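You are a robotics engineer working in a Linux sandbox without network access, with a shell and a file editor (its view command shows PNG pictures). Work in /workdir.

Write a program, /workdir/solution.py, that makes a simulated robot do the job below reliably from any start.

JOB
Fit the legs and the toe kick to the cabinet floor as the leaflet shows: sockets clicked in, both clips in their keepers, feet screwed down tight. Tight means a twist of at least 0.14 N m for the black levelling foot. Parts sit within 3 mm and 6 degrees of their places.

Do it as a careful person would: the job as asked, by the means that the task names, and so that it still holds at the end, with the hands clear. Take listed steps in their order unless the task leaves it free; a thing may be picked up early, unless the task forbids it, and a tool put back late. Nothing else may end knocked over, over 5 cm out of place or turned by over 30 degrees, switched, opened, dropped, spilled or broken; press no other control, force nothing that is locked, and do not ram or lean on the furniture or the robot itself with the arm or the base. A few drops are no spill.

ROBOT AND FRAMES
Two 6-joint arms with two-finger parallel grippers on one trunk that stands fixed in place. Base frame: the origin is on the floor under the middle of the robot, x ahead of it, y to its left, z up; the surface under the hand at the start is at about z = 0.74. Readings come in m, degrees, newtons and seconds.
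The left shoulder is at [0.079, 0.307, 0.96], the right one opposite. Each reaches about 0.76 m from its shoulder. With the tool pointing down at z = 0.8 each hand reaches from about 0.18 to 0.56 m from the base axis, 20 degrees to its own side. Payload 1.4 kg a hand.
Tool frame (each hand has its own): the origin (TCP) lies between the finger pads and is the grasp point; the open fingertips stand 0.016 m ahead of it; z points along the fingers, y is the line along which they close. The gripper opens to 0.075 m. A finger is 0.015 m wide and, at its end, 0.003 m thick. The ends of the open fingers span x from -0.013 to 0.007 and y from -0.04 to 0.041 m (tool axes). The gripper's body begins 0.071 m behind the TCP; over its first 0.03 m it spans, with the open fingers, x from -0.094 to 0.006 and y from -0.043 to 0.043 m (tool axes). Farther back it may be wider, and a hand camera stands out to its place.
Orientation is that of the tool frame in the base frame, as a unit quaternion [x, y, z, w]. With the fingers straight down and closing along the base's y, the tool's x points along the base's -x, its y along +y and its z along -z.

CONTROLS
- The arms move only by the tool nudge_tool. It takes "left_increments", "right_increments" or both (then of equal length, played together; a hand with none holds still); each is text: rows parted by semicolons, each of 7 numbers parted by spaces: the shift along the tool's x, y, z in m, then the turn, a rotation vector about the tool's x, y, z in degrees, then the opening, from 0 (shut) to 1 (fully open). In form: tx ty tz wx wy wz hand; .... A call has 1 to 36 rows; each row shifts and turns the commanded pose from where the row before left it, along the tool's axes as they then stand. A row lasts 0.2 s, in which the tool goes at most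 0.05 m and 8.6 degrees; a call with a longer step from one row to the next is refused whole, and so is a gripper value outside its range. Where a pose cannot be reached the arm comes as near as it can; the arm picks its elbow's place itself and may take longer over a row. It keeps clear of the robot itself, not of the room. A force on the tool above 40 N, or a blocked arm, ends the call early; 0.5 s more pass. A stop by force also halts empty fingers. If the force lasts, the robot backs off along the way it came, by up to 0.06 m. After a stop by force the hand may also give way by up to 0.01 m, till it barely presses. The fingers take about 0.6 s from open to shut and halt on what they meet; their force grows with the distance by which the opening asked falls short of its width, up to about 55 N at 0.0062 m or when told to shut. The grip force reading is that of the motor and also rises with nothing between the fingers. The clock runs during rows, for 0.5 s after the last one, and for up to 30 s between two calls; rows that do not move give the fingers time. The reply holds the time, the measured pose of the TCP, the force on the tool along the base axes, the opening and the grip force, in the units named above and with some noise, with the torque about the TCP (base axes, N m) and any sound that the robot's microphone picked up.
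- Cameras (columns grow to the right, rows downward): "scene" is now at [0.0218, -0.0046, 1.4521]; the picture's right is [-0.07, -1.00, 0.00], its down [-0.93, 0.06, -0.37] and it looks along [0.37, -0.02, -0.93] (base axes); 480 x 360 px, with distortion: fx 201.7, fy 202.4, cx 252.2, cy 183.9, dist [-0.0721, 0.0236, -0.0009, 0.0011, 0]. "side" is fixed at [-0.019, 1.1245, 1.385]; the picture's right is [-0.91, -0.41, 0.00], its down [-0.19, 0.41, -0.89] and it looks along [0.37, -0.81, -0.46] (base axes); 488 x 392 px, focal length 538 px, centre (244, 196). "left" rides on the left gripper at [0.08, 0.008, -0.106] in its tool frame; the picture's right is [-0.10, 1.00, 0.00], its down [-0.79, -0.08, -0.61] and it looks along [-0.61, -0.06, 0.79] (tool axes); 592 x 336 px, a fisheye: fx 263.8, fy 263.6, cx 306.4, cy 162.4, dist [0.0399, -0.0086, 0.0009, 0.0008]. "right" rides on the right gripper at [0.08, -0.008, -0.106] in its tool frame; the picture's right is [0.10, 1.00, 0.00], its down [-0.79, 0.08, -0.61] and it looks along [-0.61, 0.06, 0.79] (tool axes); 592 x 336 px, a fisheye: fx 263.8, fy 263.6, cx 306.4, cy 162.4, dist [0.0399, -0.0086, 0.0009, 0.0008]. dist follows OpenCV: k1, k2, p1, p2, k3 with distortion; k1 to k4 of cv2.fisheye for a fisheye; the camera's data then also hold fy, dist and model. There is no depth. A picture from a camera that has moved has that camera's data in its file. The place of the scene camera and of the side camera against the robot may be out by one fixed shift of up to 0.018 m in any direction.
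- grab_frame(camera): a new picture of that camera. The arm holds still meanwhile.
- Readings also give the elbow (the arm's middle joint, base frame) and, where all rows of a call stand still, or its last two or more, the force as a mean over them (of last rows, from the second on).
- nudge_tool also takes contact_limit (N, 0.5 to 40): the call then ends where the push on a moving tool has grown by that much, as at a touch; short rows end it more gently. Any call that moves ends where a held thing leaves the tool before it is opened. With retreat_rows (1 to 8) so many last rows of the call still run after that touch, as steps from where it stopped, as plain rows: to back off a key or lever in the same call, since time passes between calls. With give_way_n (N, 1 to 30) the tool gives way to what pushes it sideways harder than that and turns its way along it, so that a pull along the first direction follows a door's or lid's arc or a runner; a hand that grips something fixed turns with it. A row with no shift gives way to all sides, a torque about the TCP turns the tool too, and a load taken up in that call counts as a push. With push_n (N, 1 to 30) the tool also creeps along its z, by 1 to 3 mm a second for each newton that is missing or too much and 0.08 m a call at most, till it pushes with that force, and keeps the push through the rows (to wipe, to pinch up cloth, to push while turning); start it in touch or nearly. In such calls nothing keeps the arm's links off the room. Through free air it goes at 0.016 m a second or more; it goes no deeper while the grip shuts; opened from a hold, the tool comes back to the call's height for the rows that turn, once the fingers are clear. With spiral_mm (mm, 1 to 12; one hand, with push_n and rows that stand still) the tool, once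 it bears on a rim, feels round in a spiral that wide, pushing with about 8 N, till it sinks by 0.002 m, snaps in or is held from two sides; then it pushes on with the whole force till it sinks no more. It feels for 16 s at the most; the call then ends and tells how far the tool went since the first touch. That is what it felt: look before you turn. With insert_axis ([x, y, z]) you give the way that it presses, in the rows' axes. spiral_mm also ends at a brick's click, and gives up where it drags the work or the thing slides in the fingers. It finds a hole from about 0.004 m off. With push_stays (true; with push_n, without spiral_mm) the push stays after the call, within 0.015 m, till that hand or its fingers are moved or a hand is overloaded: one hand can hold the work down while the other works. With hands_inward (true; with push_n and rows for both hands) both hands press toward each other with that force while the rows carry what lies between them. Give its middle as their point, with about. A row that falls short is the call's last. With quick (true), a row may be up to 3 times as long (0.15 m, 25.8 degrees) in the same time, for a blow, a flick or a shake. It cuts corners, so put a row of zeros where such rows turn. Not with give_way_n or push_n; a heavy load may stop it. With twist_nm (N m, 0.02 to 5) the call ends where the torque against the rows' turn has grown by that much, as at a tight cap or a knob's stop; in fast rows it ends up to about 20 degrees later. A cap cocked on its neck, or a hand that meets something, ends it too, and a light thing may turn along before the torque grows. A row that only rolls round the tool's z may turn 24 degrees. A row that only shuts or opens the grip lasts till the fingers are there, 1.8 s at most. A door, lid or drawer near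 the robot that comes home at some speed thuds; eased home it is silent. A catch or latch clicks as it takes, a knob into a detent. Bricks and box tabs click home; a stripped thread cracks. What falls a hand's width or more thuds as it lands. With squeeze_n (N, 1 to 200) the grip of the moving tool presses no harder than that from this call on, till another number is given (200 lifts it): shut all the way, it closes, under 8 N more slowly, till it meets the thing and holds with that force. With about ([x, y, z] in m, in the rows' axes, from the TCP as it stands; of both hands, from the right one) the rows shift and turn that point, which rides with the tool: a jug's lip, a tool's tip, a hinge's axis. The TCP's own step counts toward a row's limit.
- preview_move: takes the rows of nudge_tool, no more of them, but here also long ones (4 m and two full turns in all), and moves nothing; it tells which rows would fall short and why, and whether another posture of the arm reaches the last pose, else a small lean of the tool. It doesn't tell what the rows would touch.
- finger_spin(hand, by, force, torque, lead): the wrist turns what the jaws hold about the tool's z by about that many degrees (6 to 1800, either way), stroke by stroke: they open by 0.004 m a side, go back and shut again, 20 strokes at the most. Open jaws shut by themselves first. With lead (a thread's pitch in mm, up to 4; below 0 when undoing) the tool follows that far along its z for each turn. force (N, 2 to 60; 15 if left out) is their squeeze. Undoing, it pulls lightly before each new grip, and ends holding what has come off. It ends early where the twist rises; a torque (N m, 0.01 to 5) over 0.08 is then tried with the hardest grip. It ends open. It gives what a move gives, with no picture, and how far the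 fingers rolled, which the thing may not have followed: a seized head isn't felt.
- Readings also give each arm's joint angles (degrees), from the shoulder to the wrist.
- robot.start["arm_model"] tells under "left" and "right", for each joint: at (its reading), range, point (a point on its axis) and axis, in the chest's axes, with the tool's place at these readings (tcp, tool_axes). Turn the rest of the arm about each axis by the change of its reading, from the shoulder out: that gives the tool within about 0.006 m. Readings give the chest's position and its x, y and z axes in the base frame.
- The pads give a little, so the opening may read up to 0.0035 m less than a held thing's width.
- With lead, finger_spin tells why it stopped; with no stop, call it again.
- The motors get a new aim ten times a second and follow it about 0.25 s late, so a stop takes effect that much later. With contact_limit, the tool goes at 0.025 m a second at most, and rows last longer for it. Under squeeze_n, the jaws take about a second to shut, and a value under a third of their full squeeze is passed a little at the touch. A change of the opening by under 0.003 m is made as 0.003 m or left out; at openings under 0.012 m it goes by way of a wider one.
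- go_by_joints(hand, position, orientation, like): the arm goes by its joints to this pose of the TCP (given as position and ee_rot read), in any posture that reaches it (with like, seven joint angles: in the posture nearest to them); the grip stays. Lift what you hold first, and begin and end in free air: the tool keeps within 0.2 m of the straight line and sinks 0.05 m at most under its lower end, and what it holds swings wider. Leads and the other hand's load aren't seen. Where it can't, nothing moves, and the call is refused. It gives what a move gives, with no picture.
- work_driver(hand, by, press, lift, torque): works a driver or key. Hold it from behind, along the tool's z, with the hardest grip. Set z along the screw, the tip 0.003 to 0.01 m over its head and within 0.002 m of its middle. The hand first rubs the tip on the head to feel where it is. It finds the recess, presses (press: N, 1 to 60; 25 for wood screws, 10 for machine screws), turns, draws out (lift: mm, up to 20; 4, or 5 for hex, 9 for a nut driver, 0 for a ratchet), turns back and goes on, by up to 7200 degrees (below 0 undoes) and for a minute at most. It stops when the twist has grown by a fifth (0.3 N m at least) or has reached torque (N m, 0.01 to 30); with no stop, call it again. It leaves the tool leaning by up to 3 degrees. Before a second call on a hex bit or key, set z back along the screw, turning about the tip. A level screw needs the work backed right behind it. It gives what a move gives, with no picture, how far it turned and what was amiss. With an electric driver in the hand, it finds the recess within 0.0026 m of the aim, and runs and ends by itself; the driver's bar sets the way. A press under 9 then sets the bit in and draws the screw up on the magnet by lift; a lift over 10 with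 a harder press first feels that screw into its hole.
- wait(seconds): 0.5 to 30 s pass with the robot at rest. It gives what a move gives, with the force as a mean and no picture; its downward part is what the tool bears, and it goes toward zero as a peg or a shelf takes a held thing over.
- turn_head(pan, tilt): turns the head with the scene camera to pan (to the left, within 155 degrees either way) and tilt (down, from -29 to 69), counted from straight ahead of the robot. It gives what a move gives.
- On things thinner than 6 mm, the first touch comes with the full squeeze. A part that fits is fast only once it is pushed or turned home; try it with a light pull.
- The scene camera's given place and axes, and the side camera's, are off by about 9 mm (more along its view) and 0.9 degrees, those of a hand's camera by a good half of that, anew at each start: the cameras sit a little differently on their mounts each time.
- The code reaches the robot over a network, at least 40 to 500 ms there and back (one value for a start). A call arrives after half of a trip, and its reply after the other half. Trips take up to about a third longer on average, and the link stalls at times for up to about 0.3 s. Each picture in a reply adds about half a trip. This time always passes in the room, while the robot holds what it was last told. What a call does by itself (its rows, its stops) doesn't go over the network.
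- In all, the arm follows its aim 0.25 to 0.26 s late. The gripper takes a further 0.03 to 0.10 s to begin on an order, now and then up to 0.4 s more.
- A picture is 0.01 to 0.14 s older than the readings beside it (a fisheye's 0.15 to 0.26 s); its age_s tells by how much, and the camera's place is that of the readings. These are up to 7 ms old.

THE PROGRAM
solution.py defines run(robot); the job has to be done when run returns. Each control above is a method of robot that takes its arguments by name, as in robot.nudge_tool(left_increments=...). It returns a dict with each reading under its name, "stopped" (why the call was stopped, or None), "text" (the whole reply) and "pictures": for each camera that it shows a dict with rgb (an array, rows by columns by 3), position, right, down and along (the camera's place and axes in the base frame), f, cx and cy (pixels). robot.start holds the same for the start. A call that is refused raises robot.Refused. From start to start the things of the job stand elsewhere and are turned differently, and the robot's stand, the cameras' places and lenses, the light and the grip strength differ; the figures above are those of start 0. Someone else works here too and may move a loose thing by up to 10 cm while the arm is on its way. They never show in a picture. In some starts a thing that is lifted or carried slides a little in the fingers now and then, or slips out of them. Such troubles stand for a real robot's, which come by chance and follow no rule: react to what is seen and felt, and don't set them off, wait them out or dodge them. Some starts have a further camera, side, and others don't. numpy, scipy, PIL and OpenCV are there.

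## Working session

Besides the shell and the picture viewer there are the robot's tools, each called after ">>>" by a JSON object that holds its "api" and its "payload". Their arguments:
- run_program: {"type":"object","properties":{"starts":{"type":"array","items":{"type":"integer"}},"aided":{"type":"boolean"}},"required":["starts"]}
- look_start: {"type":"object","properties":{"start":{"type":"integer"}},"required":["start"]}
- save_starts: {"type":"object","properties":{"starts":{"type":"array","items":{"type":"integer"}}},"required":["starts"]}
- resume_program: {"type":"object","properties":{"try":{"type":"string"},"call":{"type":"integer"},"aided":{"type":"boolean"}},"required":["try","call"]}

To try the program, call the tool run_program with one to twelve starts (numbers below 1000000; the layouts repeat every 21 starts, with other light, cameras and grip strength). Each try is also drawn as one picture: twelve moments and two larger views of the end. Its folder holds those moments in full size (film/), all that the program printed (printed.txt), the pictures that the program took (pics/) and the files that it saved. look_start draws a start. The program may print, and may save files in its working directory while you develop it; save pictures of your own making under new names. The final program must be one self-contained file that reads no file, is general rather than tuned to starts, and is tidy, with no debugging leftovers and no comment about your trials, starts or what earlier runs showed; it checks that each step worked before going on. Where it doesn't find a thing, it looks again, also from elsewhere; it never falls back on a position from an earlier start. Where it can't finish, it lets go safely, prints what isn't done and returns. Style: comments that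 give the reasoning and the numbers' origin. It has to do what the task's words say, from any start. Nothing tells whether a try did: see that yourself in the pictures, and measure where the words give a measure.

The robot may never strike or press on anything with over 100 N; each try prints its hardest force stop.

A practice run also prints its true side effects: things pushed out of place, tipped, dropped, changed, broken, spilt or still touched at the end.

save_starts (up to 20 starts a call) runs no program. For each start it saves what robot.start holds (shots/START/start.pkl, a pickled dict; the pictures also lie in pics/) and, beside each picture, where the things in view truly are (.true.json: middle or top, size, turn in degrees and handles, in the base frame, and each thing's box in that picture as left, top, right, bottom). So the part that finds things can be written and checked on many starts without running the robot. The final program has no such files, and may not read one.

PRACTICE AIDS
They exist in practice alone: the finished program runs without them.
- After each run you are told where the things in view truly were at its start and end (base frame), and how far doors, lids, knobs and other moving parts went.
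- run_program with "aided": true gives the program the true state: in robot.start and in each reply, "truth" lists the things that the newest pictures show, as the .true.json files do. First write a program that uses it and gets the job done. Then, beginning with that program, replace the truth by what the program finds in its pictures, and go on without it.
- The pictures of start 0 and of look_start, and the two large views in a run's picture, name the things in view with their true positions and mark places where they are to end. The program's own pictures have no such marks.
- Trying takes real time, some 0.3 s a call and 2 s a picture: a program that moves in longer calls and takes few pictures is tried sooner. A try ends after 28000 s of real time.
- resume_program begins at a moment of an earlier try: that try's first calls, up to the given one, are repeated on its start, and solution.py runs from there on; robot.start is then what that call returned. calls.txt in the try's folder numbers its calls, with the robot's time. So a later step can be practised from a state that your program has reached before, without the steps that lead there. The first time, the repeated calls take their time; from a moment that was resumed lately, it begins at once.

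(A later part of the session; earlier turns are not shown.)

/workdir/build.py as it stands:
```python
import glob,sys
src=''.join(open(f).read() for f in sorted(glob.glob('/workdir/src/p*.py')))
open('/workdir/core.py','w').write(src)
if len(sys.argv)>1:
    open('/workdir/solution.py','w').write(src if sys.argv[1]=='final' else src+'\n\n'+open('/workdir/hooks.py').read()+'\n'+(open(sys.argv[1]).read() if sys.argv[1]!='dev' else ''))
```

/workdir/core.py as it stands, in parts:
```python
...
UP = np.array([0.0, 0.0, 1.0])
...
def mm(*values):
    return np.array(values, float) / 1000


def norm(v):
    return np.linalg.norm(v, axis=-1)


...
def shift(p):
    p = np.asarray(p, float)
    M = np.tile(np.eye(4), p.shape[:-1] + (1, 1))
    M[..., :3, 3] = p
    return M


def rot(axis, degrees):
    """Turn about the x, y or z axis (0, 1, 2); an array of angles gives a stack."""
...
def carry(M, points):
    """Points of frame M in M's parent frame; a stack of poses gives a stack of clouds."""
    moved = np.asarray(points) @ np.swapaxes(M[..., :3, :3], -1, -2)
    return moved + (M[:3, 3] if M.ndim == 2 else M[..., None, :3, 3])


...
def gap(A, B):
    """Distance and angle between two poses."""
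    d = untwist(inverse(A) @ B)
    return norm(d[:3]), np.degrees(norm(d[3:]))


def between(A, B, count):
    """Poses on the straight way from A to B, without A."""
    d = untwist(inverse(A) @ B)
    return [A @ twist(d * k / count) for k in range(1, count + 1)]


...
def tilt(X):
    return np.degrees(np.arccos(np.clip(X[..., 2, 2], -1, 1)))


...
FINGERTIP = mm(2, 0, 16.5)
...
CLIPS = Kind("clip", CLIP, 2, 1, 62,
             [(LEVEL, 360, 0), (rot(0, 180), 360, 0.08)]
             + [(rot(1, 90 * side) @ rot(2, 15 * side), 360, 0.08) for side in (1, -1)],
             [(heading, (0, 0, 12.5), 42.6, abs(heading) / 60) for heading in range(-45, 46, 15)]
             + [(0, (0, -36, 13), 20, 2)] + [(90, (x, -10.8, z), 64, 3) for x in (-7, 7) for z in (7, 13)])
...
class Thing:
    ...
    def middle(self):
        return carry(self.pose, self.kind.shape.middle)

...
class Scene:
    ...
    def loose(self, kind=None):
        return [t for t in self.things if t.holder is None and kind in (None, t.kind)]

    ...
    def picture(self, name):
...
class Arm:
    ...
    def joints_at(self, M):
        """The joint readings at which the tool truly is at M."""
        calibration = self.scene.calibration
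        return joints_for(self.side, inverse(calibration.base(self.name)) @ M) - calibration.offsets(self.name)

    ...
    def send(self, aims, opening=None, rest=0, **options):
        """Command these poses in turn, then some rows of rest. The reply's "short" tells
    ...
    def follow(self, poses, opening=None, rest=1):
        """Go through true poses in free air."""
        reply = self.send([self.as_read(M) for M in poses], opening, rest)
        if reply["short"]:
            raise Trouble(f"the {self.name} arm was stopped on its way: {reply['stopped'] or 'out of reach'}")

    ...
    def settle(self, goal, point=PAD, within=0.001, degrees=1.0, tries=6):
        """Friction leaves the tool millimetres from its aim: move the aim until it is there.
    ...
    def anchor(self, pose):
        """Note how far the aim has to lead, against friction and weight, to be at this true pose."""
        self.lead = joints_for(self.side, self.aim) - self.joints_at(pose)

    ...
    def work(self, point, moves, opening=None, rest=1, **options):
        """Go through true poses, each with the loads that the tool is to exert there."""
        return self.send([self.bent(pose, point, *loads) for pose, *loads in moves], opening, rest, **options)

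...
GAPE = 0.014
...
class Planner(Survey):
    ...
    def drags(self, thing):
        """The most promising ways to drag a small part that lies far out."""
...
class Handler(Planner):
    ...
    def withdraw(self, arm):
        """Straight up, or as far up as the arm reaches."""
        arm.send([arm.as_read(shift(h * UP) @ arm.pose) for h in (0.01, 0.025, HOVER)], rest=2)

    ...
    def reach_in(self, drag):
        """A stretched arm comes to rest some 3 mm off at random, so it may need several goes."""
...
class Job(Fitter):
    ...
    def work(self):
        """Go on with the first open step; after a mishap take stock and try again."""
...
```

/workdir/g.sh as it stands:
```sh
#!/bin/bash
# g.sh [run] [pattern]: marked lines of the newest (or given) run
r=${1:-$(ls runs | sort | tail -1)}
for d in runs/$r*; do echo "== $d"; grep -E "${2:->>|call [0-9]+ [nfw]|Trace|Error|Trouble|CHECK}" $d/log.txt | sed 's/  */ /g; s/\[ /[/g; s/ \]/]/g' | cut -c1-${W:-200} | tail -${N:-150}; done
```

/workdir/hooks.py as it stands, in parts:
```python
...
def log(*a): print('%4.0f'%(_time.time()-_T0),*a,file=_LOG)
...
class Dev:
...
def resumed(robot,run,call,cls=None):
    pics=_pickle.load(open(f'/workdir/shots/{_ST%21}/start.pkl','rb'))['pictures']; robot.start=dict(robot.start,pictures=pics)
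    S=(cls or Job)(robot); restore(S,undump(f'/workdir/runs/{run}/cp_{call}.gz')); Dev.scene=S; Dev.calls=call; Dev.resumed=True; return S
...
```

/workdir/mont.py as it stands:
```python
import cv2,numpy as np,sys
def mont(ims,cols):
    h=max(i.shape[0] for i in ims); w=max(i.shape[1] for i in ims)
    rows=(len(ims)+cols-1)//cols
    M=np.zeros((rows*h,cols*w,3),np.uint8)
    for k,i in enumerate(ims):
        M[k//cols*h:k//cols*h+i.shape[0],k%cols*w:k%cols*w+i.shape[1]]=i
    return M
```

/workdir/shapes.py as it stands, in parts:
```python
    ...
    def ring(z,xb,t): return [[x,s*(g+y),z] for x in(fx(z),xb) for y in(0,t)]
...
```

```bash
cd /workdir && cat src/p2_shapes.py | sed -n 95,194p; cat src/p4_kinds.py; cat e9.py; cat rv.py | head -50
```

```text
        b = rays @ eye
        square = b * b - eye @ eye + self.radius ** 2
        t = -b - np.sqrt(np.maximum(square, 0))
        return np.where((square > 0) & (t > 0), t, np.inf), (eye + t[:, None] * rays) / self.radius

    def edges(self, eye, step):
        w = unit(eye - self.centre)
        u = unit(np.cross(w, [0.01, 0.02, 1]))
        return [circle(self.centre, self.radius, step, u, np.cross(w, u))]


class Shape:
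    """Solids that belong together. Looks gives how far each colour class speaks for it."""

    def __init__(self, solids, looks):
        self.solids = solids
        self.looks = np.array([looks.get(k, 0) for k in range(FINGER)], np.float32)
        self.points = np.vstack([s.points for s in solids])
        self.middle = (self.points.min(0) + self.points.max(0)) / 2
        self.radius = norm(self.points - self.middle).max()


def cast(bodies, rays):
    """Distance, stuff, body number and normal of what rays from the origin meet first."""
    depth, normal = np.full(len(rays), 9.0), -rays
    stuff, who = np.full(len(rays), MAT), np.full(len(rays), -1)
    for i, (shape, X) in enumerate(bodies):
        c = carry(X, shape.middle)
        near = np.flatnonzero(c @ c - np.maximum(rays @ c, 0) ** 2 < shape.radius ** 2
                              if c @ c > shape.radius ** 2 else np.ones(len(rays)))
        if len(near):
            eye, local = inverse(X)[:3, 3], rays[near] @ X[:3, :3]
            for solid in shape.solids:
                t, n = solid.hit(eye, local)
                m = t < depth[near]
                j = near[m]
                depth[j], stuff[j], who[j], normal[j] = t[m], solid.stuff, i, n[m] @ X[:3, :3].T
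    return depth, stuff, who, normal


# ------------------------------------------------------------------------------------- parts
# Sizes in mm, measured in close pictures. Origins: the panel's top, the underside of the
# socket's plate, and the lower end of leg, foot, clip and board, each as it is when fitted.

PANEL_THICKNESS = 0.018
SOCKET_PLACES = [(x, y) for y in (80, -45) for x in (-130, 130)]
DARK = {BLACK: 1, BROWN: 0.7, GREY: 0.6}

# The long edge on the toe kick's side has a dark band.
PANEL = Shape([box((-190, 190), (-119.5, 120), (-18, 0), WOOD),
               box((-190, 190), (-120, -119.5), (-18, -0.05), BLACK)]
              + [Tube((x + peg, y), 4.5, (-0.5, 0.05), BLACK)
                 for x, y in SOCKET_PLACES for peg in (-24, 24)], {WOOD: 1})
SOCKET = Shape([box((-34.8, 34.8), (-21.8, 21.8), (0, 4.5), BLACK)]
               + [box(*sides[::order], (4.5, 22), BLACK) for order in (1, -1)
                  for sides in (((-21, 21), (13.2, 21)), ((-21, 21), (-21, -13.2)))]
               + [Tube((x, 0), 4, (-7, 0), BLACK) for x in (-24, 24)]
               + [Ball((x, 0, -7), 4, BLACK) for x in (-24, 24)], DARK)
LEG = Shape([box((-11, 11), (-11, 11), (0, 16), GREY), Tube((0, 0), 15.9, (16, 77.7), GREY, 10.4)],
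            {GREY: 1, BLACK: 0.6, WHITE: 0.3})
FOOT = Shape([Tube((0, 0), 9.3, (0, 17.5), BLACK), Tube((0, 0), 23.3, (17.5, 31.3), BLACK)], DARK)
CLIP = Shape([Tube((0, 0), 21.3, (0, 20), BLUE, 16.5), box((-10.2, 10.2), (-42.8, -18), (15.5, 20), BLUE),
              box((-10.2, 10.2), (-42.8, -38.5), (0, 15.5), BLUE)], {BLUE: 1})
KEEPERS = mm((-130, 14, 0), (130, 14, 0))
# Brown front and top, bare back with a loop, the keeper, for each front leg.
BOARD = Shape([box((-190, 190), (-7.3, 7.8), (0, 84.5), WOOD),
               box((-190, 190), (-7.8, -7.3), (0, 85), BROWN),
               box((-190, 190), (-7.8, 7.8), (84.5, 85), BROWN)]
              + [box(np.add(x, span), y, (18, 32), BLACK) for x in (-130, 130)
                 for span, y in (((-14, 14), (7.8, 10.5)), ((-14, 14), (18, 20.5)),
                                 ((-14, -11.5), (8, 20)), ((11.5, 14), (8, 20)))],
              {BROWN: 1, BLACK: 0.8, WOOD: 1})

# A finger is a wedge: (z, back x, front x, thickness) of its sections, in the tool frame.
FINGER_SECTIONS = [(16.5, 2, 4, 3.4), (12.5, -9.5, 4.4, 3.8), (-13, -26, 7, 6.5),
                   (-45, -47, 10.3, 16), (-57, -62, 11.5, 20), (-66, -92, 12, 21)]


def finger(side, sections):
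    rings = [[(x, side * y, z) for x in (back, front) for y in (0, thick)]
             for z, back, front, thick in sections]
    return [Convex(mm(*itertools.chain(*rings[k:k + 3])), FINGER)
            for k in range(0, len(rings) - 1, 2)]


HAND_LOOKS = {BLACK: 1, GREY: 1, BROWN: 0.7}
FINGERS = {side: Shape(finger(side, FINGER_SECTIONS[:5]), HAND_LOOKS) for side in (1, -1)}
# Wider than the real housing: what lies near its outline is left out of all fits.
HOUSING = Shape([box((-94, 14), (-68, 68), (-130, -53), FINGER)], HAND_LOOKS)


def panel_with(sockets):
    blocks = [Convex(carry(socket.X, solid.points), BLACK) for socket in sockets for solid in SOCKET.solids[:5]]
    return Shape(PANEL.solids + blocks, {WOOD: 1})


def finger_pair(width):
    """Both fingers as one shape, to find the camera's place on its mount."""
    return Shape([Convex(s.points + [0, side * width / 2, 0], FINGER)
                  for side in FINGERS for s in FINGERS[side].solids], HAND_LOOKS)


# ------------------------------------------------------------------------------------ grasps

# The middle of the pads' last 16 mm, in the tool frame: this point goes on the part.
PAD = mm(-2, 0, 8)
FINGERTIP = mm(2, 0, 16.5)
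FULL_OPENING = 0.075


def grid(x, y, z, step):
    """Points that fill a box (mm)."""
    axes = [np.linspace(a, b, int(np.ceil(abs(b - a) / step)) + 1) for a, b in (x, y, z)]
    return mm(*itertools.product(*axes))


def finger_points():
    """Points on a finger's outside, closer together toward the tip."""
    sections = np.array(FINGER_SECTIONS)[::-1]
    rings = []
    for z in (16.5, 12.5, 7, 0, -9, -20, -32, -45, -57, -66):
        back, front, thick = (np.interp(z, sections[:, 0], sections[:, k]) for k in (1, 2, 3))
        rings.append(grid((back, front), (0, thick), (z, z), 7 if z > -10 else 22))
    return np.vstack(rings)


FINGER_POINTS = finger_points()
CAMERA_PLACE = mm(80, 0, -106)
# Housing, wrist motors and the camera's stalk. The camera is a 24 mm cube, 8 mm to the arm's side.
BODY_POINTS = np.vstack([grid((-94, 12), (-46, 46), (-68, -68), 23),
                         grid((-94, 12), (-46, 46), (-101, -101), 46),
                         grid((-80, -8), (-36, 36), (-195, -125), 36),
                         grid((-120, -120), (-30, 30), (-195, -140), 60),
                         grid((30, 60), (0, 0), (-110, -110), 15)])
CAMERA_POINTS = carry(shift(CAMERA_PLACE) @ rot(1, -37.5), grid((-12, 12), (-13, 13), (-24, 0), 26))


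def hand_points(opening, side=0):
    one = FINGER_POINTS + [0, opening / 2, 0]
    return np.vstack([one, one * [1, -1, 1], BODY_POINTS, CAMERA_POINTS + mm(0, 8 * side, 0)])


class Kind:
    """A kind of part: how it can lie and how it can be held.

    Order: how many turns about its z leave it the same (24 stands for round).
    Stroke: how far it goes down from its first touch to its seat (mm).
    Rests: (turn from upright, period of its heading, how unusual it is).
    Pinches: (heading of the closing line, point between the pads in mm, width in mm, cost);
    those that cost more than 1 are too weak for fitting and serve to bring a part nearer.
    Subtle: changes of its pose that only a small piece of its outline shows.
    """

    def __init__(self, name, shape, count, order, stroke, rests, pinches, subtle=()):
        self.name, self.shape, self.count, self.stroke = name, shape, count, stroke / 1000
        self.subtle = subtle
        self.alike = rot(2, np.arange(order) * 360 / order)
        self.rests = [(shift(-carry(R, shape.points)[:, 2].min() * UP) @ R, period, unusual)
                      for R, period, unusual in rests]
        self.points = np.vstack([run[0] for solid in shape.solids
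                                 for run in solid.edges(UP, max(0.008, shape.radius / 12))])
        hulls = [ConvexHull(solid.points).equations for solid in shape.solids]
        grasps, widths, costs = [], [], []
        for (heading, point, width, cost), flip in itertools.product(pinches, (0, 180)):
            if (heading + flip) % 360 >= 360 / order:
                continue
            # Every way round the closing line on which the hand itself is clear of the part.
            ring = hand_pose(mm(*point), heading + flip - 90, np.arange(-180, 180, 7.5)) @ shift(-PAD)
            cloud = carry(ring, hand_points(width / 1000 + 0.004))
            inside = [(cloud @ h[:, :3].T + h[:, 3]).max(-1).min(-1) < 0.0007 for h in hulls]
            for grasp in ring[~np.any(inside, 0)]:
                grasps.append(grasp)
                widths.append(width / 1000)
                costs.append(cost)
        self.grasps, self.widths, self.costs = np.array(grasps), np.array(widths), np.array(costs)
        # Seen from less than some 30 degrees off its axis, a part hides its lower end and its lean.
        eyes = unit(carry(self.grasps, [CAMERA_PLACE])[:, 0])
        self.blindness = np.maximum(32 - np.degrees(np.arccos(eyes[:, 2])), 0) / 5 * (stroke > 0)

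    def held_as(self, X, width):
        """This kind with only the one grasp in which a hand has it."""
        kind = copy.copy(self)
        kind.grasps, kind.widths, kind.costs = inverse(X)[None], np.array([width]), np.zeros(1)
        return kind

    def poses(self, step):
        """Its resting poses on a level at the origin, each with how unusual it is."""
        return [(rot(2, heading) @ R, unusual) for R, period, unusual in self.rests
                for heading in np.arange(0, period, step)]


# A socket balances on its pegs or leans on them and the plate's edge, by 31 degrees.
SOCKETS = Kind("socket", SOCKET, 4, 2, 11,
               [(LEVEL, 180, 0), (rot(0, 31), 360, 0.02), (rot(0, 92), 360, 0.08), (rot(0, 180), 180, 0.08)],
               [(0, (0, 0, 18), 42.4, 0), (90, (0, 0, 17), 42.4, 0.3)]
               + [(0, (0, y, 18), 42.4, 3) for y in (-14, 14)]
               + [(90, (x, 0, 18), 42.4, 3) for x in (-14, 14)] + [(0, (0, 0, 2), 69.6, 4)])
# Seen from its end it hides a peg, and is measured twice as badly.
SOCKETS.blindness += 2 * np.abs(SOCKETS.grasps[:, 1, 1])
LEGS = Kind("leg", LEG, 4, 4, 16,
            [(LEVEL, 90, 0), (rot(0, 180), 90, 0.08)]
            + [(rot(0, 90) @ rot(2, roll), 360, 0.08) for roll in (0, 30, 60)],
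            [(heading, (0, 0, 56), 32, 0) for heading in range(0, 90, 15)],
            subtle=rot(2, np.arange(-42, 46, 6)))
# A foot stands on its stud, or leans on stud and rim by 45 degrees.
FEET = Kind("foot", FOOT, 4, 24, 14.6,
            [(LEVEL, 1, 0), (rot(0, 45), 360, 0.05), (rot(0, 90), 360, 0.08), (rot(0, 180), 1, 0.1)],
            [(0, (0, 0, 24.5), 47.6, 0), (0, (0, 0, 20), 47.6, 3)])
CLIPS = Kind("clip", CLIP, 2, 1, 62,
             [(LEVEL, 360, 0), (rot(0, 180), 360, 0.08)]
             + [(rot(1, 90 * side) @ rot(2, 15 * side), 360, 0.08) for side in (1, -1)],
             [(heading, (0, 0, 12.5), 42.6, abs(heading) / 60) for heading in range(-45, 46, 15)]
             + [(0, (0, -36, 13), 20, 2)] + [(90, (x, -10.8, z), 64, 3) for x in (-7, 7) for z in (7, 13)])
BOARDS = Kind("toe kick", BOARD, 1, 1, 0,
              [(LEVEL, 360, 0)],
              [(90, (x, 0, z), 16, abs(x) / 40 + (z - 60) / 60) for x in (-24, -12, 0, 12, 24) for z in (60, 72)]
              + [(0, (x, 17.5, 25), 28, 4) for x in (-130, 130)],
              subtle=shift(grid((-100, 100), (0, 0), (0, 0), 2.5)))
SMALL_KINDS = (SOCKETS, LEGS, FEET, CLIPS)
LEAFLET_ORDER = (SOCKETS, LEGS, BOARDS, CLIPS, FEET)


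class Thing:
    """A part. X is its pose in its holder: the base (None), a hand or the panel."""

    def __init__(self, kind, X, cov, seen_from):
        self.kind, self.X, self.cov, self.holder = kind, X, cov, None
        self.seen_from, self.seen_in, self.doubts, self.done = seen_from, None, 0, False

    @property
    def pose(self):
        return self.X if self.holder is None else self.holder.pose @ self.X

    @property
    def middle(self):
        return carry(self.pose, self.kind.shape.middle)

    @property
    def heading(self):
        return np.degrees(np.arctan2(self.pose[1, 0], self.pose[0, 0]))

    @property
    def tip(self):
        """Its lower end, in its holder's frame."""
        return carry(self.X, self.kind.shape.points[:, 2].min() * UP)

    def put(self, pose):
        self.X = pose if self.holder is None else inverse(self.holder.pose) @ pose

    def hand_to(self, holder):
        pose, self.holder = self.pose, holder
        self.put(pose)
@guarded
def run(robot):
    S=resumed(robot,'048_start140',48); arm=S.arms['left']
    def raw(d,n,rest=3):
        R=arm.read_pose[:3,:3]; rows=['%.5f %.5f %.5f %.3f %.3f %.3f 1'%(*(R.T@np.array(d[:3])),*d[3:])]*n+['0 0 0 0 0 0 1']*rest
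        r=arm.call('nudge_tool',left_increments='; '.join(rows)); log('>>',d,n,arm.read_pose[:3,3]*1000,arm.joints,r['stopped'])
    raw([0,0,0.02,0,0,0],3)
    raw([0.04,0,0,0,0,0],4)
    raw([0,0,0,0,0,0],1)
    raw([-0.03,0,0,0,0,0],3)
    raw([0,0,0,0,0,8],8)
    raw([0,0,0,0,0,0],1)
    raw([0,0,0,0,0,-8],4)
    raw([0,0,0,8,0,0],20)
    raw([0,0,0,0,0,0],1)
    raw([0,0,0,-8,0,0],4)
# replay helper: scene + view of picture n of a run
import sys,os,glob
os.environ['OMP_NUM_THREADS']='1'
from mont import mont
_src=open('/workdir/core.py').read(); _h=open('/workdir/hooks.py').read()
_h=_h.replace("_LOG=open('log.txt','w',buffering=1)","import sys; _LOG=sys.stdout").replace("_ST=int(_os.getcwd().split('start')[-1].split('_')[0])","_ST=0")
_h=_h.replace("@wrap(Scene,'picture')\n","")
exec(compile(_src,'core.py','exec')); exec(compile(_h,'hooks.py','exec'))
class Fake:
    start={f'{n}_{k}':v for n in SIDES for k,v in(('position',[0,0,0]),('ee_rot',[0,0,0,1]),('joint angles',[0]*7),('gripper_width',0),('ft_torque',[0]*3),('force',[0]*3))}
    start['pictures']={n:dict(right=[1,0,0],down=[0,1,0],along=[0,0,1],position=[0,0,0]) for n in SIDES}
    def grab_frame(s,camera): return {'pictures':{camera:s.pic}}
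def rdir(run): return glob.glob(f'/workdir/runs/{run}*')[0] if not os.path.isdir(f'/workdir/runs/{run}') else f'/workdir/runs/{run}'
def replay(run,n,cls=None):
    d=undump(rdir(run)+'/v%03d.gz'%n); f=Fake(); f.pic=d['pic']; S=(cls or globals().get("Job",Planner))(f); restore(S,d['state'])
    if os.path.exists(rdir(run)+'/survey.gz'):
        s=undump(rdir(run)+'/survey.gz'); S.mat,S.fixed=s['mat'],s['fixed']
    for a in S.arms.values(): a.call=lambda *a,**k:None; a.mount=inverse(a.read_pose)@camera_pose(d['pic'])
    S.calibration.moved=lambda *a:None
    Dev.truth=d['truth']; Dev.scene=S
    return S,S.picture(d['name'])
def label(im,t): cv2.putText(im,str(t),(4,16),0,0.55,(0,255,255),2); return im
if __name__=='__main__':
    run=sys.argv[1]; ims=[]; s=float(os.environ.get('S',1.3)); raw=os.environ.get('RAW')
    for n in sys.argv[2:]:
        S,v=replay(run,int(n))
        if not raw and v.name in SIDES:
            log=lambda *a:None
            S.see_panel(v)
            for t in S.things:
                if t.holder is S.arms[v.name]: S.see(v,t,spread(2,3))
        im=draw(v,[] if raw=='2' else S.bodies(v),s)
        if os.environ.get('CROP'):
            x,y,w,h=[int(float(a)*s) for a in os.environ['CROP'].split(',')]; im=np.ascontiguousarray(im[y:y+h,x:x+w])
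        ims.append(label(im,n))
    cv2.imwrite('/workdir/tmp/a.png',mont(ims,int(os.environ.get('C',2))))
```

```bash
cd /workdir && cat > e9.py <<'EOF'
@guarded
def run(robot):
    S=resumed(robot,'054_start161',54); arm=S.arms['left']
    clip=max(S.loose(CLIPS),key=lambda t:t.middle[0])
    def look(tag):
        S.picture('left'); u=[u for u in Dev.truth if 'clip' in u['name']]
        log('>>',tag,[(np.round(np.array(x['centre'])*1000),x['yaw'],x['tilt']) for x in u],'tip',carry(arm.pose,FINGERTIP)*1000,arm.joints,'F',arm.force,'w%.1f'%(arm.width*1000))
    ds=sorted(S.drags(clip),key=lambda d:d.cost)
    for d in ds: log('>> cand %.1f lean%.0f'%(d.cost,180-tilt(d.pick)),arm.joints_at(d.pick),gap(d.hover,arm.pose))
    drag=min(ds,key=lambda d:norm(arm.joints_at(d.pick)-[8.1,84.6,34.8,10.4,4.3,94.6]))
    log('>> clip',clip.middle*1000,'entry tip',carry(drag.entry,FINGERTIP)*1000,'pick tip',carry(drag.pick,FINGERTIP)*1000,drag.pick[:3,:3])
    arm.send([],4.5*drag.width,rest=2); look('hover')
    arm.settle(drag.entry,FINGERTIP,0.0015,2,tries=8); look('entry')
    arm.anchor(arm.pose)
    for p in between(drag.entry,drag.pick,3):
        arm.work(FINGERTIP,[(p,0*UP)],rest=2); look('in')
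    for w in (0.014,0.010,0.006):
        arm.send([],w,rest=3,squeeze_n=200); look('close')
    arm.send([],0,rest=2,squeeze_n=200); look('shut')
EOF
python3 build.py e9.py
```

```text
(no output)
```

>>> {"api": "resume_program", "payload": {"try": "054_start161", "call": 54, "aided": true}}

```text
start 161: the program ran to its end; ended at 155 s after 29 calls; force stops 0; side effects: none; picture: runs/055_start161/film.png
truly, at the start (base frame, m): cabinet floor panel middle [0.525, 0.102, 0.749], turned 85.0 degrees; grey cabinet leg middle [0.599, 0.424, 0.779], turned -3.0 degrees; grey cabinet leg middle [0.626, 0.346, 0.779], turned -67.0 degrees; grey cabinet leg middle [0.312, -0.148, 0.779], turned 110.0 degrees; grey cabinet leg middle [0.49, -0.349, 0.779], turned 51.0 degrees; blue toe kick clip middle [0.804, 0.373, 0.75], turned 98.0 degrees; blue toe kick clip middle [0.697, -0.261, 0.75], turned 129.0 degrees; brown toe kick board middle [0.319, 0.113, 0.782], turned -84.0 degrees; black leg socket middle [0.406, -0.33, 0.756], turned -36.0 degrees; black levelling foot middle [0.387, 0.352, 0.755], turned 163.0 degrees; black leg socket middle [0.781, -0.167, 0.756], turned -1.0 degrees; black levelling foot middle [0.557, 0.572, 0.755], turned 68.0 degrees; black leg socket middle [0.556, -0.393, 0.756], turned 94.0 degrees; black levelling foot middle [0.532, 0.367, 0.755], turned -141.0 degrees; black leg socket middle [0.595, -0.258, 0.758], turned 94.0 degrees; black levelling foot middle [0.406, 0.578, 0.755], turned 65.0 degrees
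truly, at the end (base frame, m): cabinet floor panel middle [0.525, 0.102, 0.749], turned 85.0 degrees; grey cabinet leg middle [0.599, 0.424, 0.779], turned -3.0 degrees; grey cabinet leg middle [0.626, 0.346, 0.779], turned -67.0 degrees; grey cabinet leg middle [0.312, -0.148, 0.779], turned 110.0 degrees; grey cabinet leg middle [0.49, -0.349, 0.779], turned 51.0 degrees; blue toe kick clip middle [0.82, 0.374, 0.75], turned 90.0 degrees; blue toe kick clip middle [0.697, -0.261, 0.75], turned 129.0 degrees; brown toe kick board middle [0.319, 0.113, 0.782], turned -84.0 degrees; black leg socket middle [0.406, -0.33, 0.756], turned -36.0 degrees; black levelling foot middle [0.387, 0.352, 0.755], turned 163.0 degrees; black leg socket middle [0.781, -0.167, 0.756], turned -1.0 degrees; black levelling foot middle [0.557, 0.572, 0.755], turned 68.0 degrees; black leg socket middle [0.556, -0.393, 0.756], turned 94.0 degrees; black levelling foot middle [0.532, 0.367, 0.755], turned -141.0 degrees; black leg socket middle [0.595, -0.258, 0.758], turned 94.0 degrees; black levelling foot middle [0.406, 0.578, 0.755], turned 65.0 degrees
```

```bash
cd /workdir && W=260 ./g.sh 055 '>>|settle|call' ; cat runs/055_start161/log.txt | grep -A3 'entry tip' | tail -3; C=3 S=1 RAW=2 python3 rv.py 055 1 2 3 4 5 6 7 8 9 >/dev/null
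```

```text
== runs/055_start161
 36 >> cand 36.1 lean50 [8.1 84.6 34.8 10.4 4.3 94.6] (np.float64(0.006746829996059162), np.float64(8.373710053877907))
 36 >> cand 36.1 lean50 [6. 83.5 36.9 10.4 12. 101.3] (np.float64(0.012875779141682689), np.float64(16.17169312240523))
 36 >> cand 36.3 lean53 [10.2 85.3 35.7 5.8 -3.5 88.3] (np.float64(0.001511456366985797), np.float64(0.6616715804306829))
 36 >> cand 36.3 lean53 [8.1 82.4 41.9 2.5 4.5 94.4] (np.float64(0.00692302025180089), np.float64(7.979660892968993))
 36 >> cand 36.4 lean56 [10.2 83.6 41.9 -1.7 -3.7 88.5] (np.float64(0.0029971724218961914), np.float64(3.4904046011203183))
 36 >> cand 37.0 lean56 [12.3 89.2 30. 5.5 -12. 82.7] (np.float64(0.006520592006107419), np.float64(8.782045730069068))
 36 >> cand 38.4 lean47 [6.1 87.7 26.1 20. 11.4 101.8] (np.float64(0.01286518656065337), np.float64(16.91212530458756))
 36 >> cand 38.7 lean59 [12.4 87.1 36.7 -2.3 -12.5 83.3] (np.float64(0.007437652000084101), np.float64(10.345034362517282))
 36 >> cand 38.8 lean50 [5.3 83.5 36.9 10.4 -11.9 -99.2] (np.float64(0.008015326295779227), np.float64(170.35026155468583))
 36 >> cand 39.2 lean56 [8. 81.2 47. -4.3 4.8 94.2] (np.float64(0.007495250094315035), np.float64(8.67190477193513))
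 36 >> cand 39.8 lean50 [10.1 89.3 25.2 15.3 -3.4 88.1] (np.float64(0.0012408774304256578), np.float64(2.5870040353313573))
 36 >> cand inf lean53 [5.5 81.5 43.4 2.8 -12.5 -98.6] (np.float64(0.008199333894311182), np.float64(170.6890380551174))
 36 >> clip [804.6 372.8 750.] entry tip [772.5 366. 762.6] pick tip [785.9 369.2 751.] [[0.2 -0.6 0.7]
 38 picture 1 left call 57
 38 >> hover [(array([804., 373., 750.]), 98.0, 0), (array([697., -261., 750.]), 129.0, 0)] tip [762.6 368.7 805.6] [10.3 69.1 55.9 2.2 -3.3 87.9] F [1.3 0.7 0.7] w18.4
 39 settle 3 [0.1 0.4 -0.5] [0. -0. 0.2] F2
 40 picture 2 left call 62
 40 >> entry [(array([804., 373., 750.]), 98.0, 0), (array([697., -261., 750.]), 129.0, 0)] tip [771.6 365.6 761.5] [8. 76.9 48.2 5. 4.3 94.6] F [-2.5 -0.2 1.] w18.4
 41 >> work 63 F [-5.3 -0.2 1.2] T [-0.05, -0.03, -0.01] w18.4
 42 picture 3 left call 65
 42 >> in [(array([804., 373., 750.]), 98.0, 0), (array([697., -261., 750.]), 129.0, 0)] tip [777.1 367.2 759.2] [8. 79. 44.9 5.7 4.3 94.6] F [-5.8 0. 1.9] w18.4
 43 >> work 66 F [-4.5 -0.2 1.4] T [-0.02, -0.05, -0.03] w18.4
 44 picture 4 left call 68
 44 >> in [(array([806., 373., 750.]), 97.0, 0), (array([697., -261., 750.]), 129.0, 0)] tip [782.7 368.4 756.7] [8.1 81.5 40.7 7. 4.3 94.6] F [-4.9 -0.8 2.] w18.4
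 45 >> work 69 F [-7.5 -1. 2.1] T [-0.02, -0.05, -0.01] w18.4
 46 picture 5 left call 71
 46 >> in [(array([811., 374., 750.]), 95.0, 0), (array([697., -261., 750.]), 129.0, 0)] tip [787.7 369.6 752.9] [8.1 84.6 35.1 9.5 4.3 94.6] F [-5.9 -0.2 1.8] w18.4
 48 picture 6 left call 74
 48 >> close [(array([812., 375., 750.]), 95.0, 0), (array([697., -261., 750.]), 129.0, 0)] tip [787.9 369.4 753.3] [8.1 84.8 34.5 10. 4.4 94.5] F [-2.1 -0.1 0.8] w14.4
 53 picture 7 left call 77
 53 >> close [(array([813., 377., 750.]), 98.0, 0), (array([697., -261., 750.]), 129.0, 0)] tip [788.1 369.9 753.4] [8.1 84.8 34.4 9.9 4.4 94.5] F [-1.4 -0.6 1.9] w10.4
 56 picture 8 left call 80
 56 >> close [(array([820., 374., 750.]), 90.0, 0), (array([697., -261., 750.]), 129.0, 0)] tip [788.2 369.3 753.3] [8. 84.8 34.5 9.8 4.5 94.5] F [0. -0.2 1.] w5.0
 58 picture 9 left call 83
 58 >> shut [(array([820., 374., 750.]), 90.0, 0), (array([697., -261., 750.]), 129.0, 0)] tip [788.2 369.5 752.8] [8.1 84.8 34.5 9.8 4.5 94.5] F [-1.4 -0.5 0.9] w0.0
 [-1.  -0.2  0.2]
 [-0.  -0.8 -0.6]]
  38 picture 1 left call 57
```

View /workdir/tmp/a.png

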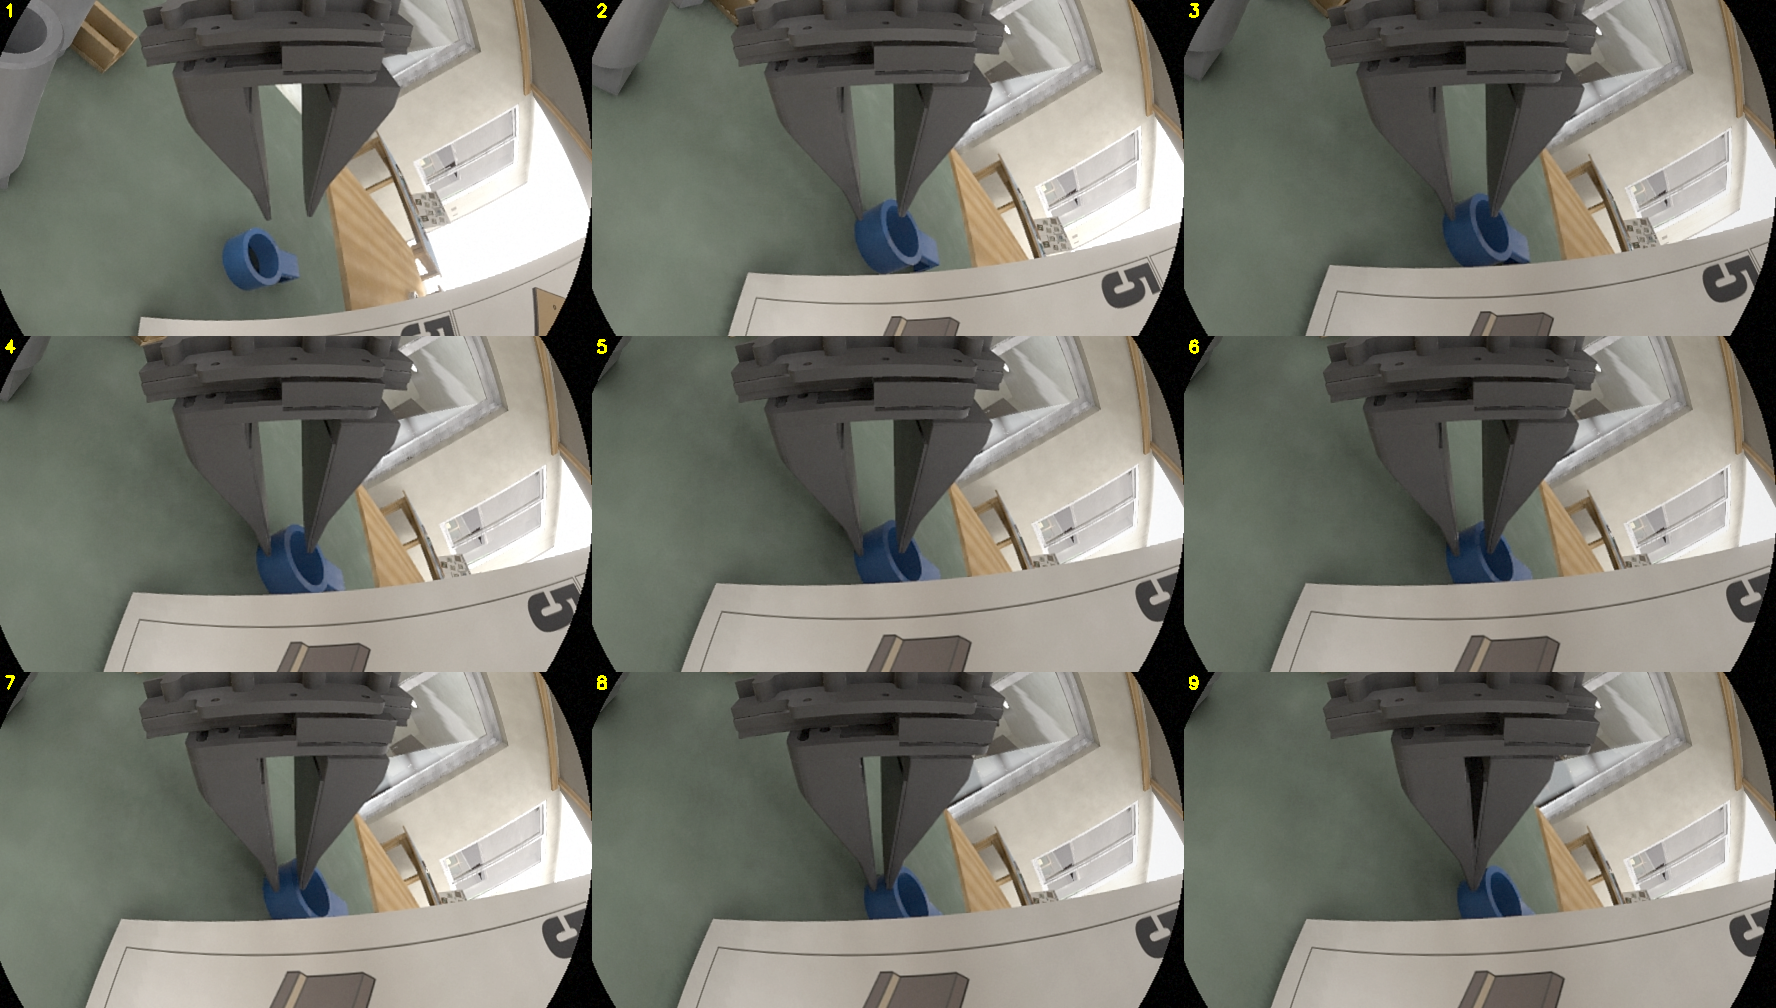

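```bash
cd /workdir && cat > e9.py <<'EOF'
@guarded
def run(robot):
    S=resumed(robot,'054_start161',54); arm=S.arms['left']
    clip=max(S.loose(CLIPS),key=lambda t:t.middle[0])
    def look(tag):
        S.picture('left'); u=[u for u in Dev.truth if 'clip' in u['name']][:1]
        log('>>',tag,[(np.round(np.array(x['centre'])*1000),x['yaw'],x['tilt']) for x in u],'tip',carry(arm.pose,FINGERTIP)*1000,arm.joints,'F',arm.force,'w%.1f'%(arm.width*1000))
    ds=sorted(S.drags(clip),key=lambda d:d.cost)
    drag=min(ds,key=lambda d:norm(arm.joints_at(d.pick)-[8.1,84.6,34.8,10.4,4.3,94.6]))
    arm.send([],4.5*drag.width,rest=2)
    S.reach_in(drag); look('in')
    for w in (0.018,0.014,0.010,0):
        arm.work(FINGERTIP,[(drag.pick,-5*UP)],w,rest=2,squeeze_n=200); look('close')
    arm.work(FINGERTIP, [(pose, 0*UP) for pose in drag.track[:-1]], rest=2); look('drawn')
    arm.work(FINGERTIP, [(drag.track[-1], -3*UP)], rest=2); look('down')
    arm.send([], drag.width + GAPE, rest=3); look('open')
    S.withdraw(arm); look('away')
EOF
python3 build.py e9.py
```

```text
(no output)
```

>>> {"api": "resume_program", "payload": {"try": "054_start161", "call": 54, "aided": true}}

```text
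start 161: the program ran to its end; ended at 159 s after 31 calls; force stops 0; side effects: none; picture: runs/056_start161/film.png
truly, at the start (base frame, m): cabinet floor panel middle [0.525, 0.102, 0.749], turned 85.0 degrees; grey cabinet leg middle [0.599, 0.424, 0.779], turned -3.0 degrees; grey cabinet leg middle [0.626, 0.346, 0.779], turned -67.0 degrees; grey cabinet leg middle [0.312, -0.148, 0.779], turned 110.0 degrees; grey cabinet leg middle [0.49, -0.349, 0.779], turned 51.0 degrees; blue toe kick clip middle [0.804, 0.373, 0.75], turned 98.0 degrees; blue toe kick clip middle [0.697, -0.261, 0.75], turned 129.0 degrees; brown toe kick board middle [0.319, 0.113, 0.782], turned -84.0 degrees; black leg socket middle [0.406, -0.33, 0.756], turned -36.0 degrees; black levelling foot middle [0.387, 0.352, 0.755], turned 163.0 degrees; black leg socket middle [0.781, -0.167, 0.756], turned -1.0 degrees; black levelling foot middle [0.557, 0.572, 0.755], turned 68.0 degrees; black leg socket middle [0.556, -0.393, 0.756], turned 94.0 degrees; black levelling foot middle [0.532, 0.367, 0.755], turned -141.0 degrees; black leg socket middle [0.595, -0.258, 0.758], turned 94.0 degrees; black levelling foot middle [0.406, 0.578, 0.755], turned 65.0 degrees
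truly, at the end (base frame, m): cabinet floor panel middle [0.525, 0.102, 0.749], turned 85.0 degrees; grey cabinet leg middle [0.599, 0.424, 0.779], turned -3.0 degrees; grey cabinet leg middle [0.626, 0.346, 0.779], turned -67.0 degrees; grey cabinet leg middle [0.312, -0.148, 0.779], turned 110.0 degrees; grey cabinet leg middle [0.49, -0.349, 0.779], turned 51.0 degrees; blue toe kick clip middle [0.745, 0.437, 0.75], turned 105.0 degrees; blue toe kick clip middle [0.697, -0.261, 0.75], turned 129.0 degrees; brown toe kick board middle [0.319, 0.113, 0.782], turned -84.0 degrees; black leg socket middle [0.406, -0.33, 0.756], turned -36.0 degrees; black levelling foot middle [0.387, 0.352, 0.755], turned 163.0 degrees; black leg socket middle [0.781, -0.167, 0.756], turned -1.0 degrees; black levelling foot middle [0.557, 0.572, 0.755], turned 68.0 degrees; black leg socket middle [0.556, -0.393, 0.756], turned 94.0 degrees; black levelling foot middle [0.532, 0.367, 0.755], turned -141.0 degrees; black leg socket middle [0.595, -0.258, 0.758], turned 94.0 degrees; black levelling foot middle [0.406, 0.578, 0.755], turned 65.0 degrees
```

```bash
cd /workdir && W=260 ./g.sh 056 '>> [a-v]|settle|  call' ; C=3 S=0.8 RAW=2 python3 rv.py 056 1 2 3 4 5 6 7 8 9 >/dev/null
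```

```text
== runs/056_start161
 2 settle 3 [0.9 -0.3 1.5] [0.3 -0.1 -0.2] F2
 4 >> in [(array([812., 374., 750.]), 97.0, 0)] tip [788.3 369.6 753.5] [8.1 84.8 34.5 9.8 4.4 94.3] F [-7.3 -2. 1.9] w18.4
 7 >> close [(array([810., 375., 753.]), 97.0, 5)] tip [784.2 369. 746.1] [8. 85. 34.6 10.7 4.7 93.6] F [-4.3 -1.2 4.9] w18.7
 10 >> close [(array([810., 375., 753.]), 97.0, 5)] tip [785.4 370.3 747.6] [8.1 85. 34.5 10.3 4.6 93.6] F [-2.1 0. 5.4] w14.0
 13 >> close [(array([811., 378., 755.]), 102.0, 10)] tip [786.4 369.6 749.2] [8.1 84.8 35.2 9.3 4.6 93.6] F [0.2 -0.3 6.3] w10.8
 16 >> close [(array([803., 377., 772.]), 101.0, 57)] tip [784.9 369. 747.4] [8. 84.8 35. 10.1 4.7 93.5] F [-3.8 0.2 6.5] w4.3
 21 >> drawn [(array([742., 436., 789.]), 103.0, 36)] tip [718.1 428.1 776.5] [15.1 78.9 28.6 40. 0. 89.3] F [-3.8 -1.4 0.7] w4.3
 24 >> down [(array([740., 435., 767.]), 102.0, 36)] tip [715.3 425.1 751.6] [15.2 81. 29.5 37.8 -0.9 88.9] F [-4.9 -2.8 6.2] w4.3
 26 >> open [(array([745., 436., 761.]), 103.0, 23)] tip [715. 426.7 748.9] [15.3 81.3 29.4 37.6 -0.6 88.8] F [-5.7 -0.8 3.5] w18.4
 28 >> away [(array([745., 437., 750.]), 105.0, 0)] tip [715.5 427.7 795.6] [15.4 79.3 23. 46. -0.7 88.9] F [4.2 1.4 -1.2] w18.4
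```

View /workdir/tmp/a.png

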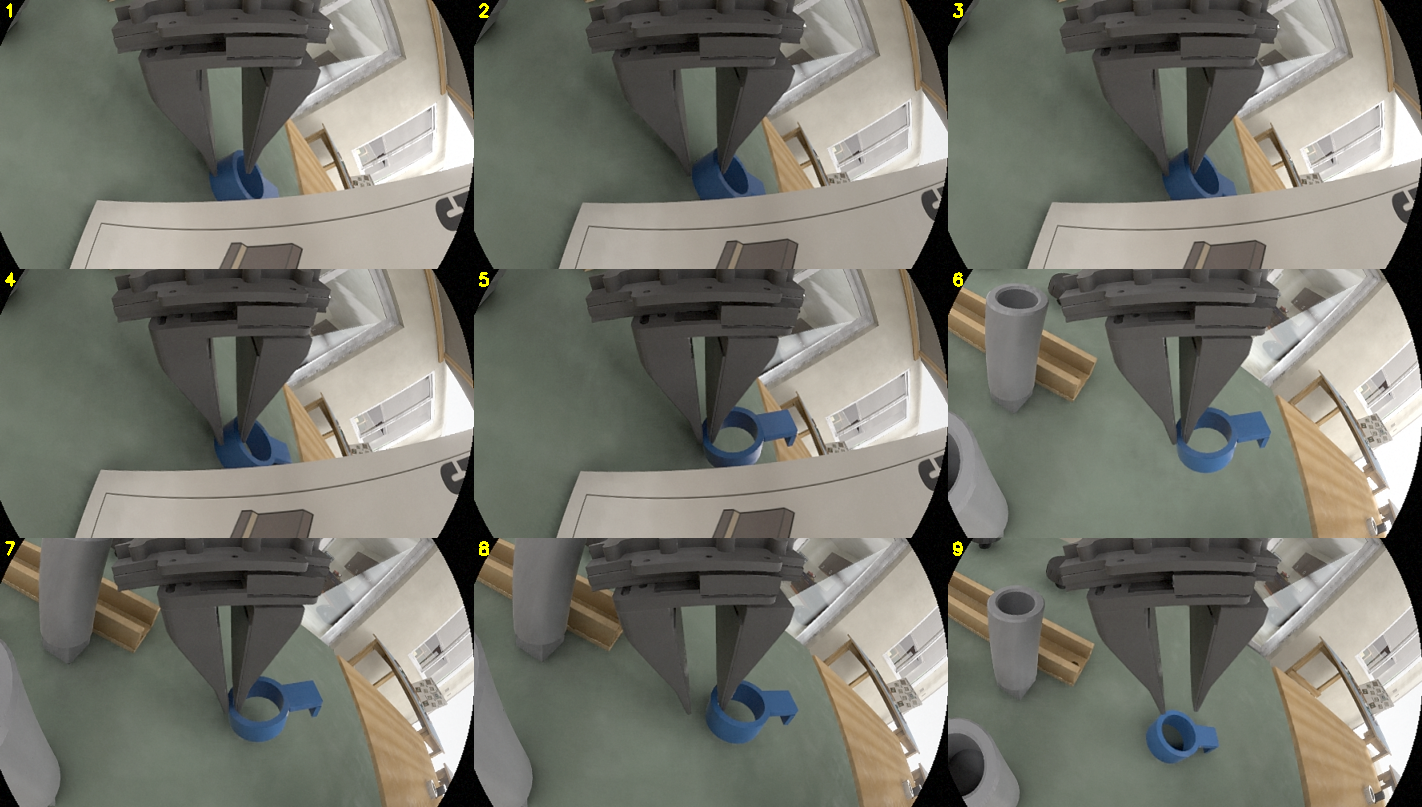

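```bash
cd /workdir && cat > e9.py <<'EOF'
@guarded
def run(robot):
    S=resumed(robot,'054_start161',54); arm=S.arms['left']
    clip=max(S.loose(CLIPS),key=lambda t:t.middle[0])
    def look(tag):
        S.picture('left'); u=[u for u in Dev.truth if 'clip' in u['name']][:1]
        log('>>',tag,[(np.round(np.array(x['centre'])*1000),x['yaw'],x['tilt']) for x in u],'tip',carry(arm.pose,FINGERTIP)*1000,'F',arm.force,'w%.1f'%(arm.width*1000))
        return u[0]
    ds=sorted(S.drags(clip),key=lambda d:d.cost)
    drag=min(ds,key=lambda d:norm(arm.joints_at(d.pick)-[8.1,84.6,34.8,10.4,4.3,94.6]))
    pick,entry,hover=drag.pick,drag.entry,drag.hover
    u=look('start'); ring=lambda u:np.array(u['centre'])+carry(rot(2,u['yaw']),mm(0,11,0)); r0=ring(u)
    for dx,dz in ((0,0),(3,0),(0,-3),(0,3),(3,3),(-3,-3),(-3,0),(-3,3),(0,5)):
        D=shift((ring(u)-r0)*[1,1,0]+mm(dx,0,dz)); drag.pick,drag.entry=D@pick,D@entry
        arm.send([],4.5*drag.width,rest=2)
        try: S.reach_in(drag)
        except Trouble: log('>> not in')
        arm.work(FINGERTIP,[(drag.pick,-5*UP)],rest=2)
        arm.send([],0,rest=2,squeeze_n=200); look('shut %d %d'%(dx,dz))
        back=shift((r0-ring(u))*[1,1,0]+mm(-12,0,0))@drag.pick
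        arm.work(FINGERTIP,[(shift(0.01*UP)@drag.pick,0*UP),(shift(0.01*UP)@back,0*UP),(back,0*UP)],rest=2)
        arm.send([], drag.width + GAPE, rest=3)
        arm.follow([back@shift(-0.02*UP),shift(0.02*UP)@back@shift(-0.03*UP)],rest=2); u=look('away')
        if u['tilt']>10: break
EOF
python3 build.py e9.py
```

```text
(no output)
```

>>> {"api": "resume_program", "payload": {"try": "054_start161", "call": 54, "aided": true}}

```text
start 161: the program ran to its end; ended at 168 s after 42 calls; force stops 0; side effects: none; picture: runs/057_start161/film.png
truly, at the start (base frame, m): cabinet floor panel middle [0.525, 0.102, 0.749], turned 85.0 degrees; grey cabinet leg middle [0.599, 0.424, 0.779], turned -3.0 degrees; grey cabinet leg middle [0.626, 0.346, 0.779], turned -67.0 degrees; grey cabinet leg middle [0.312, -0.148, 0.779], turned 110.0 degrees; grey cabinet leg middle [0.49, -0.349, 0.779], turned 51.0 degrees; blue toe kick clip middle [0.804, 0.373, 0.75], turned 98.0 degrees; blue toe kick clip middle [0.697, -0.261, 0.75], turned 129.0 degrees; brown toe kick board middle [0.319, 0.113, 0.782], turned -84.0 degrees; black leg socket middle [0.406, -0.33, 0.756], turned -36.0 degrees; black levelling foot middle [0.387, 0.352, 0.755], turned 163.0 degrees; black leg socket middle [0.781, -0.167, 0.756], turned -1.0 degrees; black levelling foot middle [0.557, 0.572, 0.755], turned 68.0 degrees; black leg socket middle [0.556, -0.393, 0.756], turned 94.0 degrees; black levelling foot middle [0.532, 0.367, 0.755], turned -141.0 degrees; black leg socket middle [0.595, -0.258, 0.758], turned 94.0 degrees; black levelling foot middle [0.406, 0.578, 0.755], turned 65.0 degrees
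truly, at the end (base frame, m): cabinet floor panel middle [0.525, 0.102, 0.749], turned 85.0 degrees; grey cabinet leg middle [0.599, 0.424, 0.779], turned -3.0 degrees; grey cabinet leg middle [0.626, 0.346, 0.779], turned -68.0 degrees; grey cabinet leg middle [0.312, -0.148, 0.779], turned 110.0 degrees; grey cabinet leg middle [0.49, -0.349, 0.779], turned 51.0 degrees; blue toe kick clip middle [0.751, 0.44, 0.758], turned -59.0 degrees; blue toe kick clip middle [0.697, -0.261, 0.75], turned 129.0 degrees; brown toe kick board middle [0.319, 0.113, 0.782], turned -84.0 degrees; black leg socket middle [0.406, -0.33, 0.756], turned -36.0 degrees; black levelling foot middle [0.387, 0.352, 0.755], turned 163.0 degrees; black leg socket middle [0.781, -0.167, 0.756], turned -1.0 degrees; black levelling foot middle [0.557, 0.572, 0.755], turned 68.0 degrees; black leg socket middle [0.556, -0.393, 0.756], turned 94.0 degrees; black levelling foot middle [0.532, 0.367, 0.755], turned -141.0 degrees; black leg socket middle [0.595, -0.258, 0.758], turned 94.0 degrees; black levelling foot middle [0.406, 0.578, 0.755], turned 65.0 degrees
```

```bash
cd /workdir && W=260 ./g.sh 057 '>> [a-v]|  call'
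```

```text
== runs/057_start161
 1 >> start [(array([804., 373., 750.]), 98.0, 0)] tip [762.2 368.6 805.7] F [-4.4 0. 1.8] w74.9
 7 >> shut 0 0 [(array([803., 376., 771.]), 99.0, 53)] tip [784.8 369.8 747.5] F [-2.6 -0.6 5.5] w4.3
 11 >> away [(array([776., 376., 750.]), 106.0, 0)] tip [749.1 364.9 784.9] F [4.6 1.3 -1.] w18.4
 26 >> shut 3 0 [(array([751., 440., 758.]), -59.0, 90)] tip [752.9 370.2 738.3] F [-0.9 -0.5 3.9] w0.0
 29 >> away [(array([751., 440., 758.]), -59.0, 90)] tip [752.8 365.4 785.9] F [4.5 1.7 -1.4] w18.0
```

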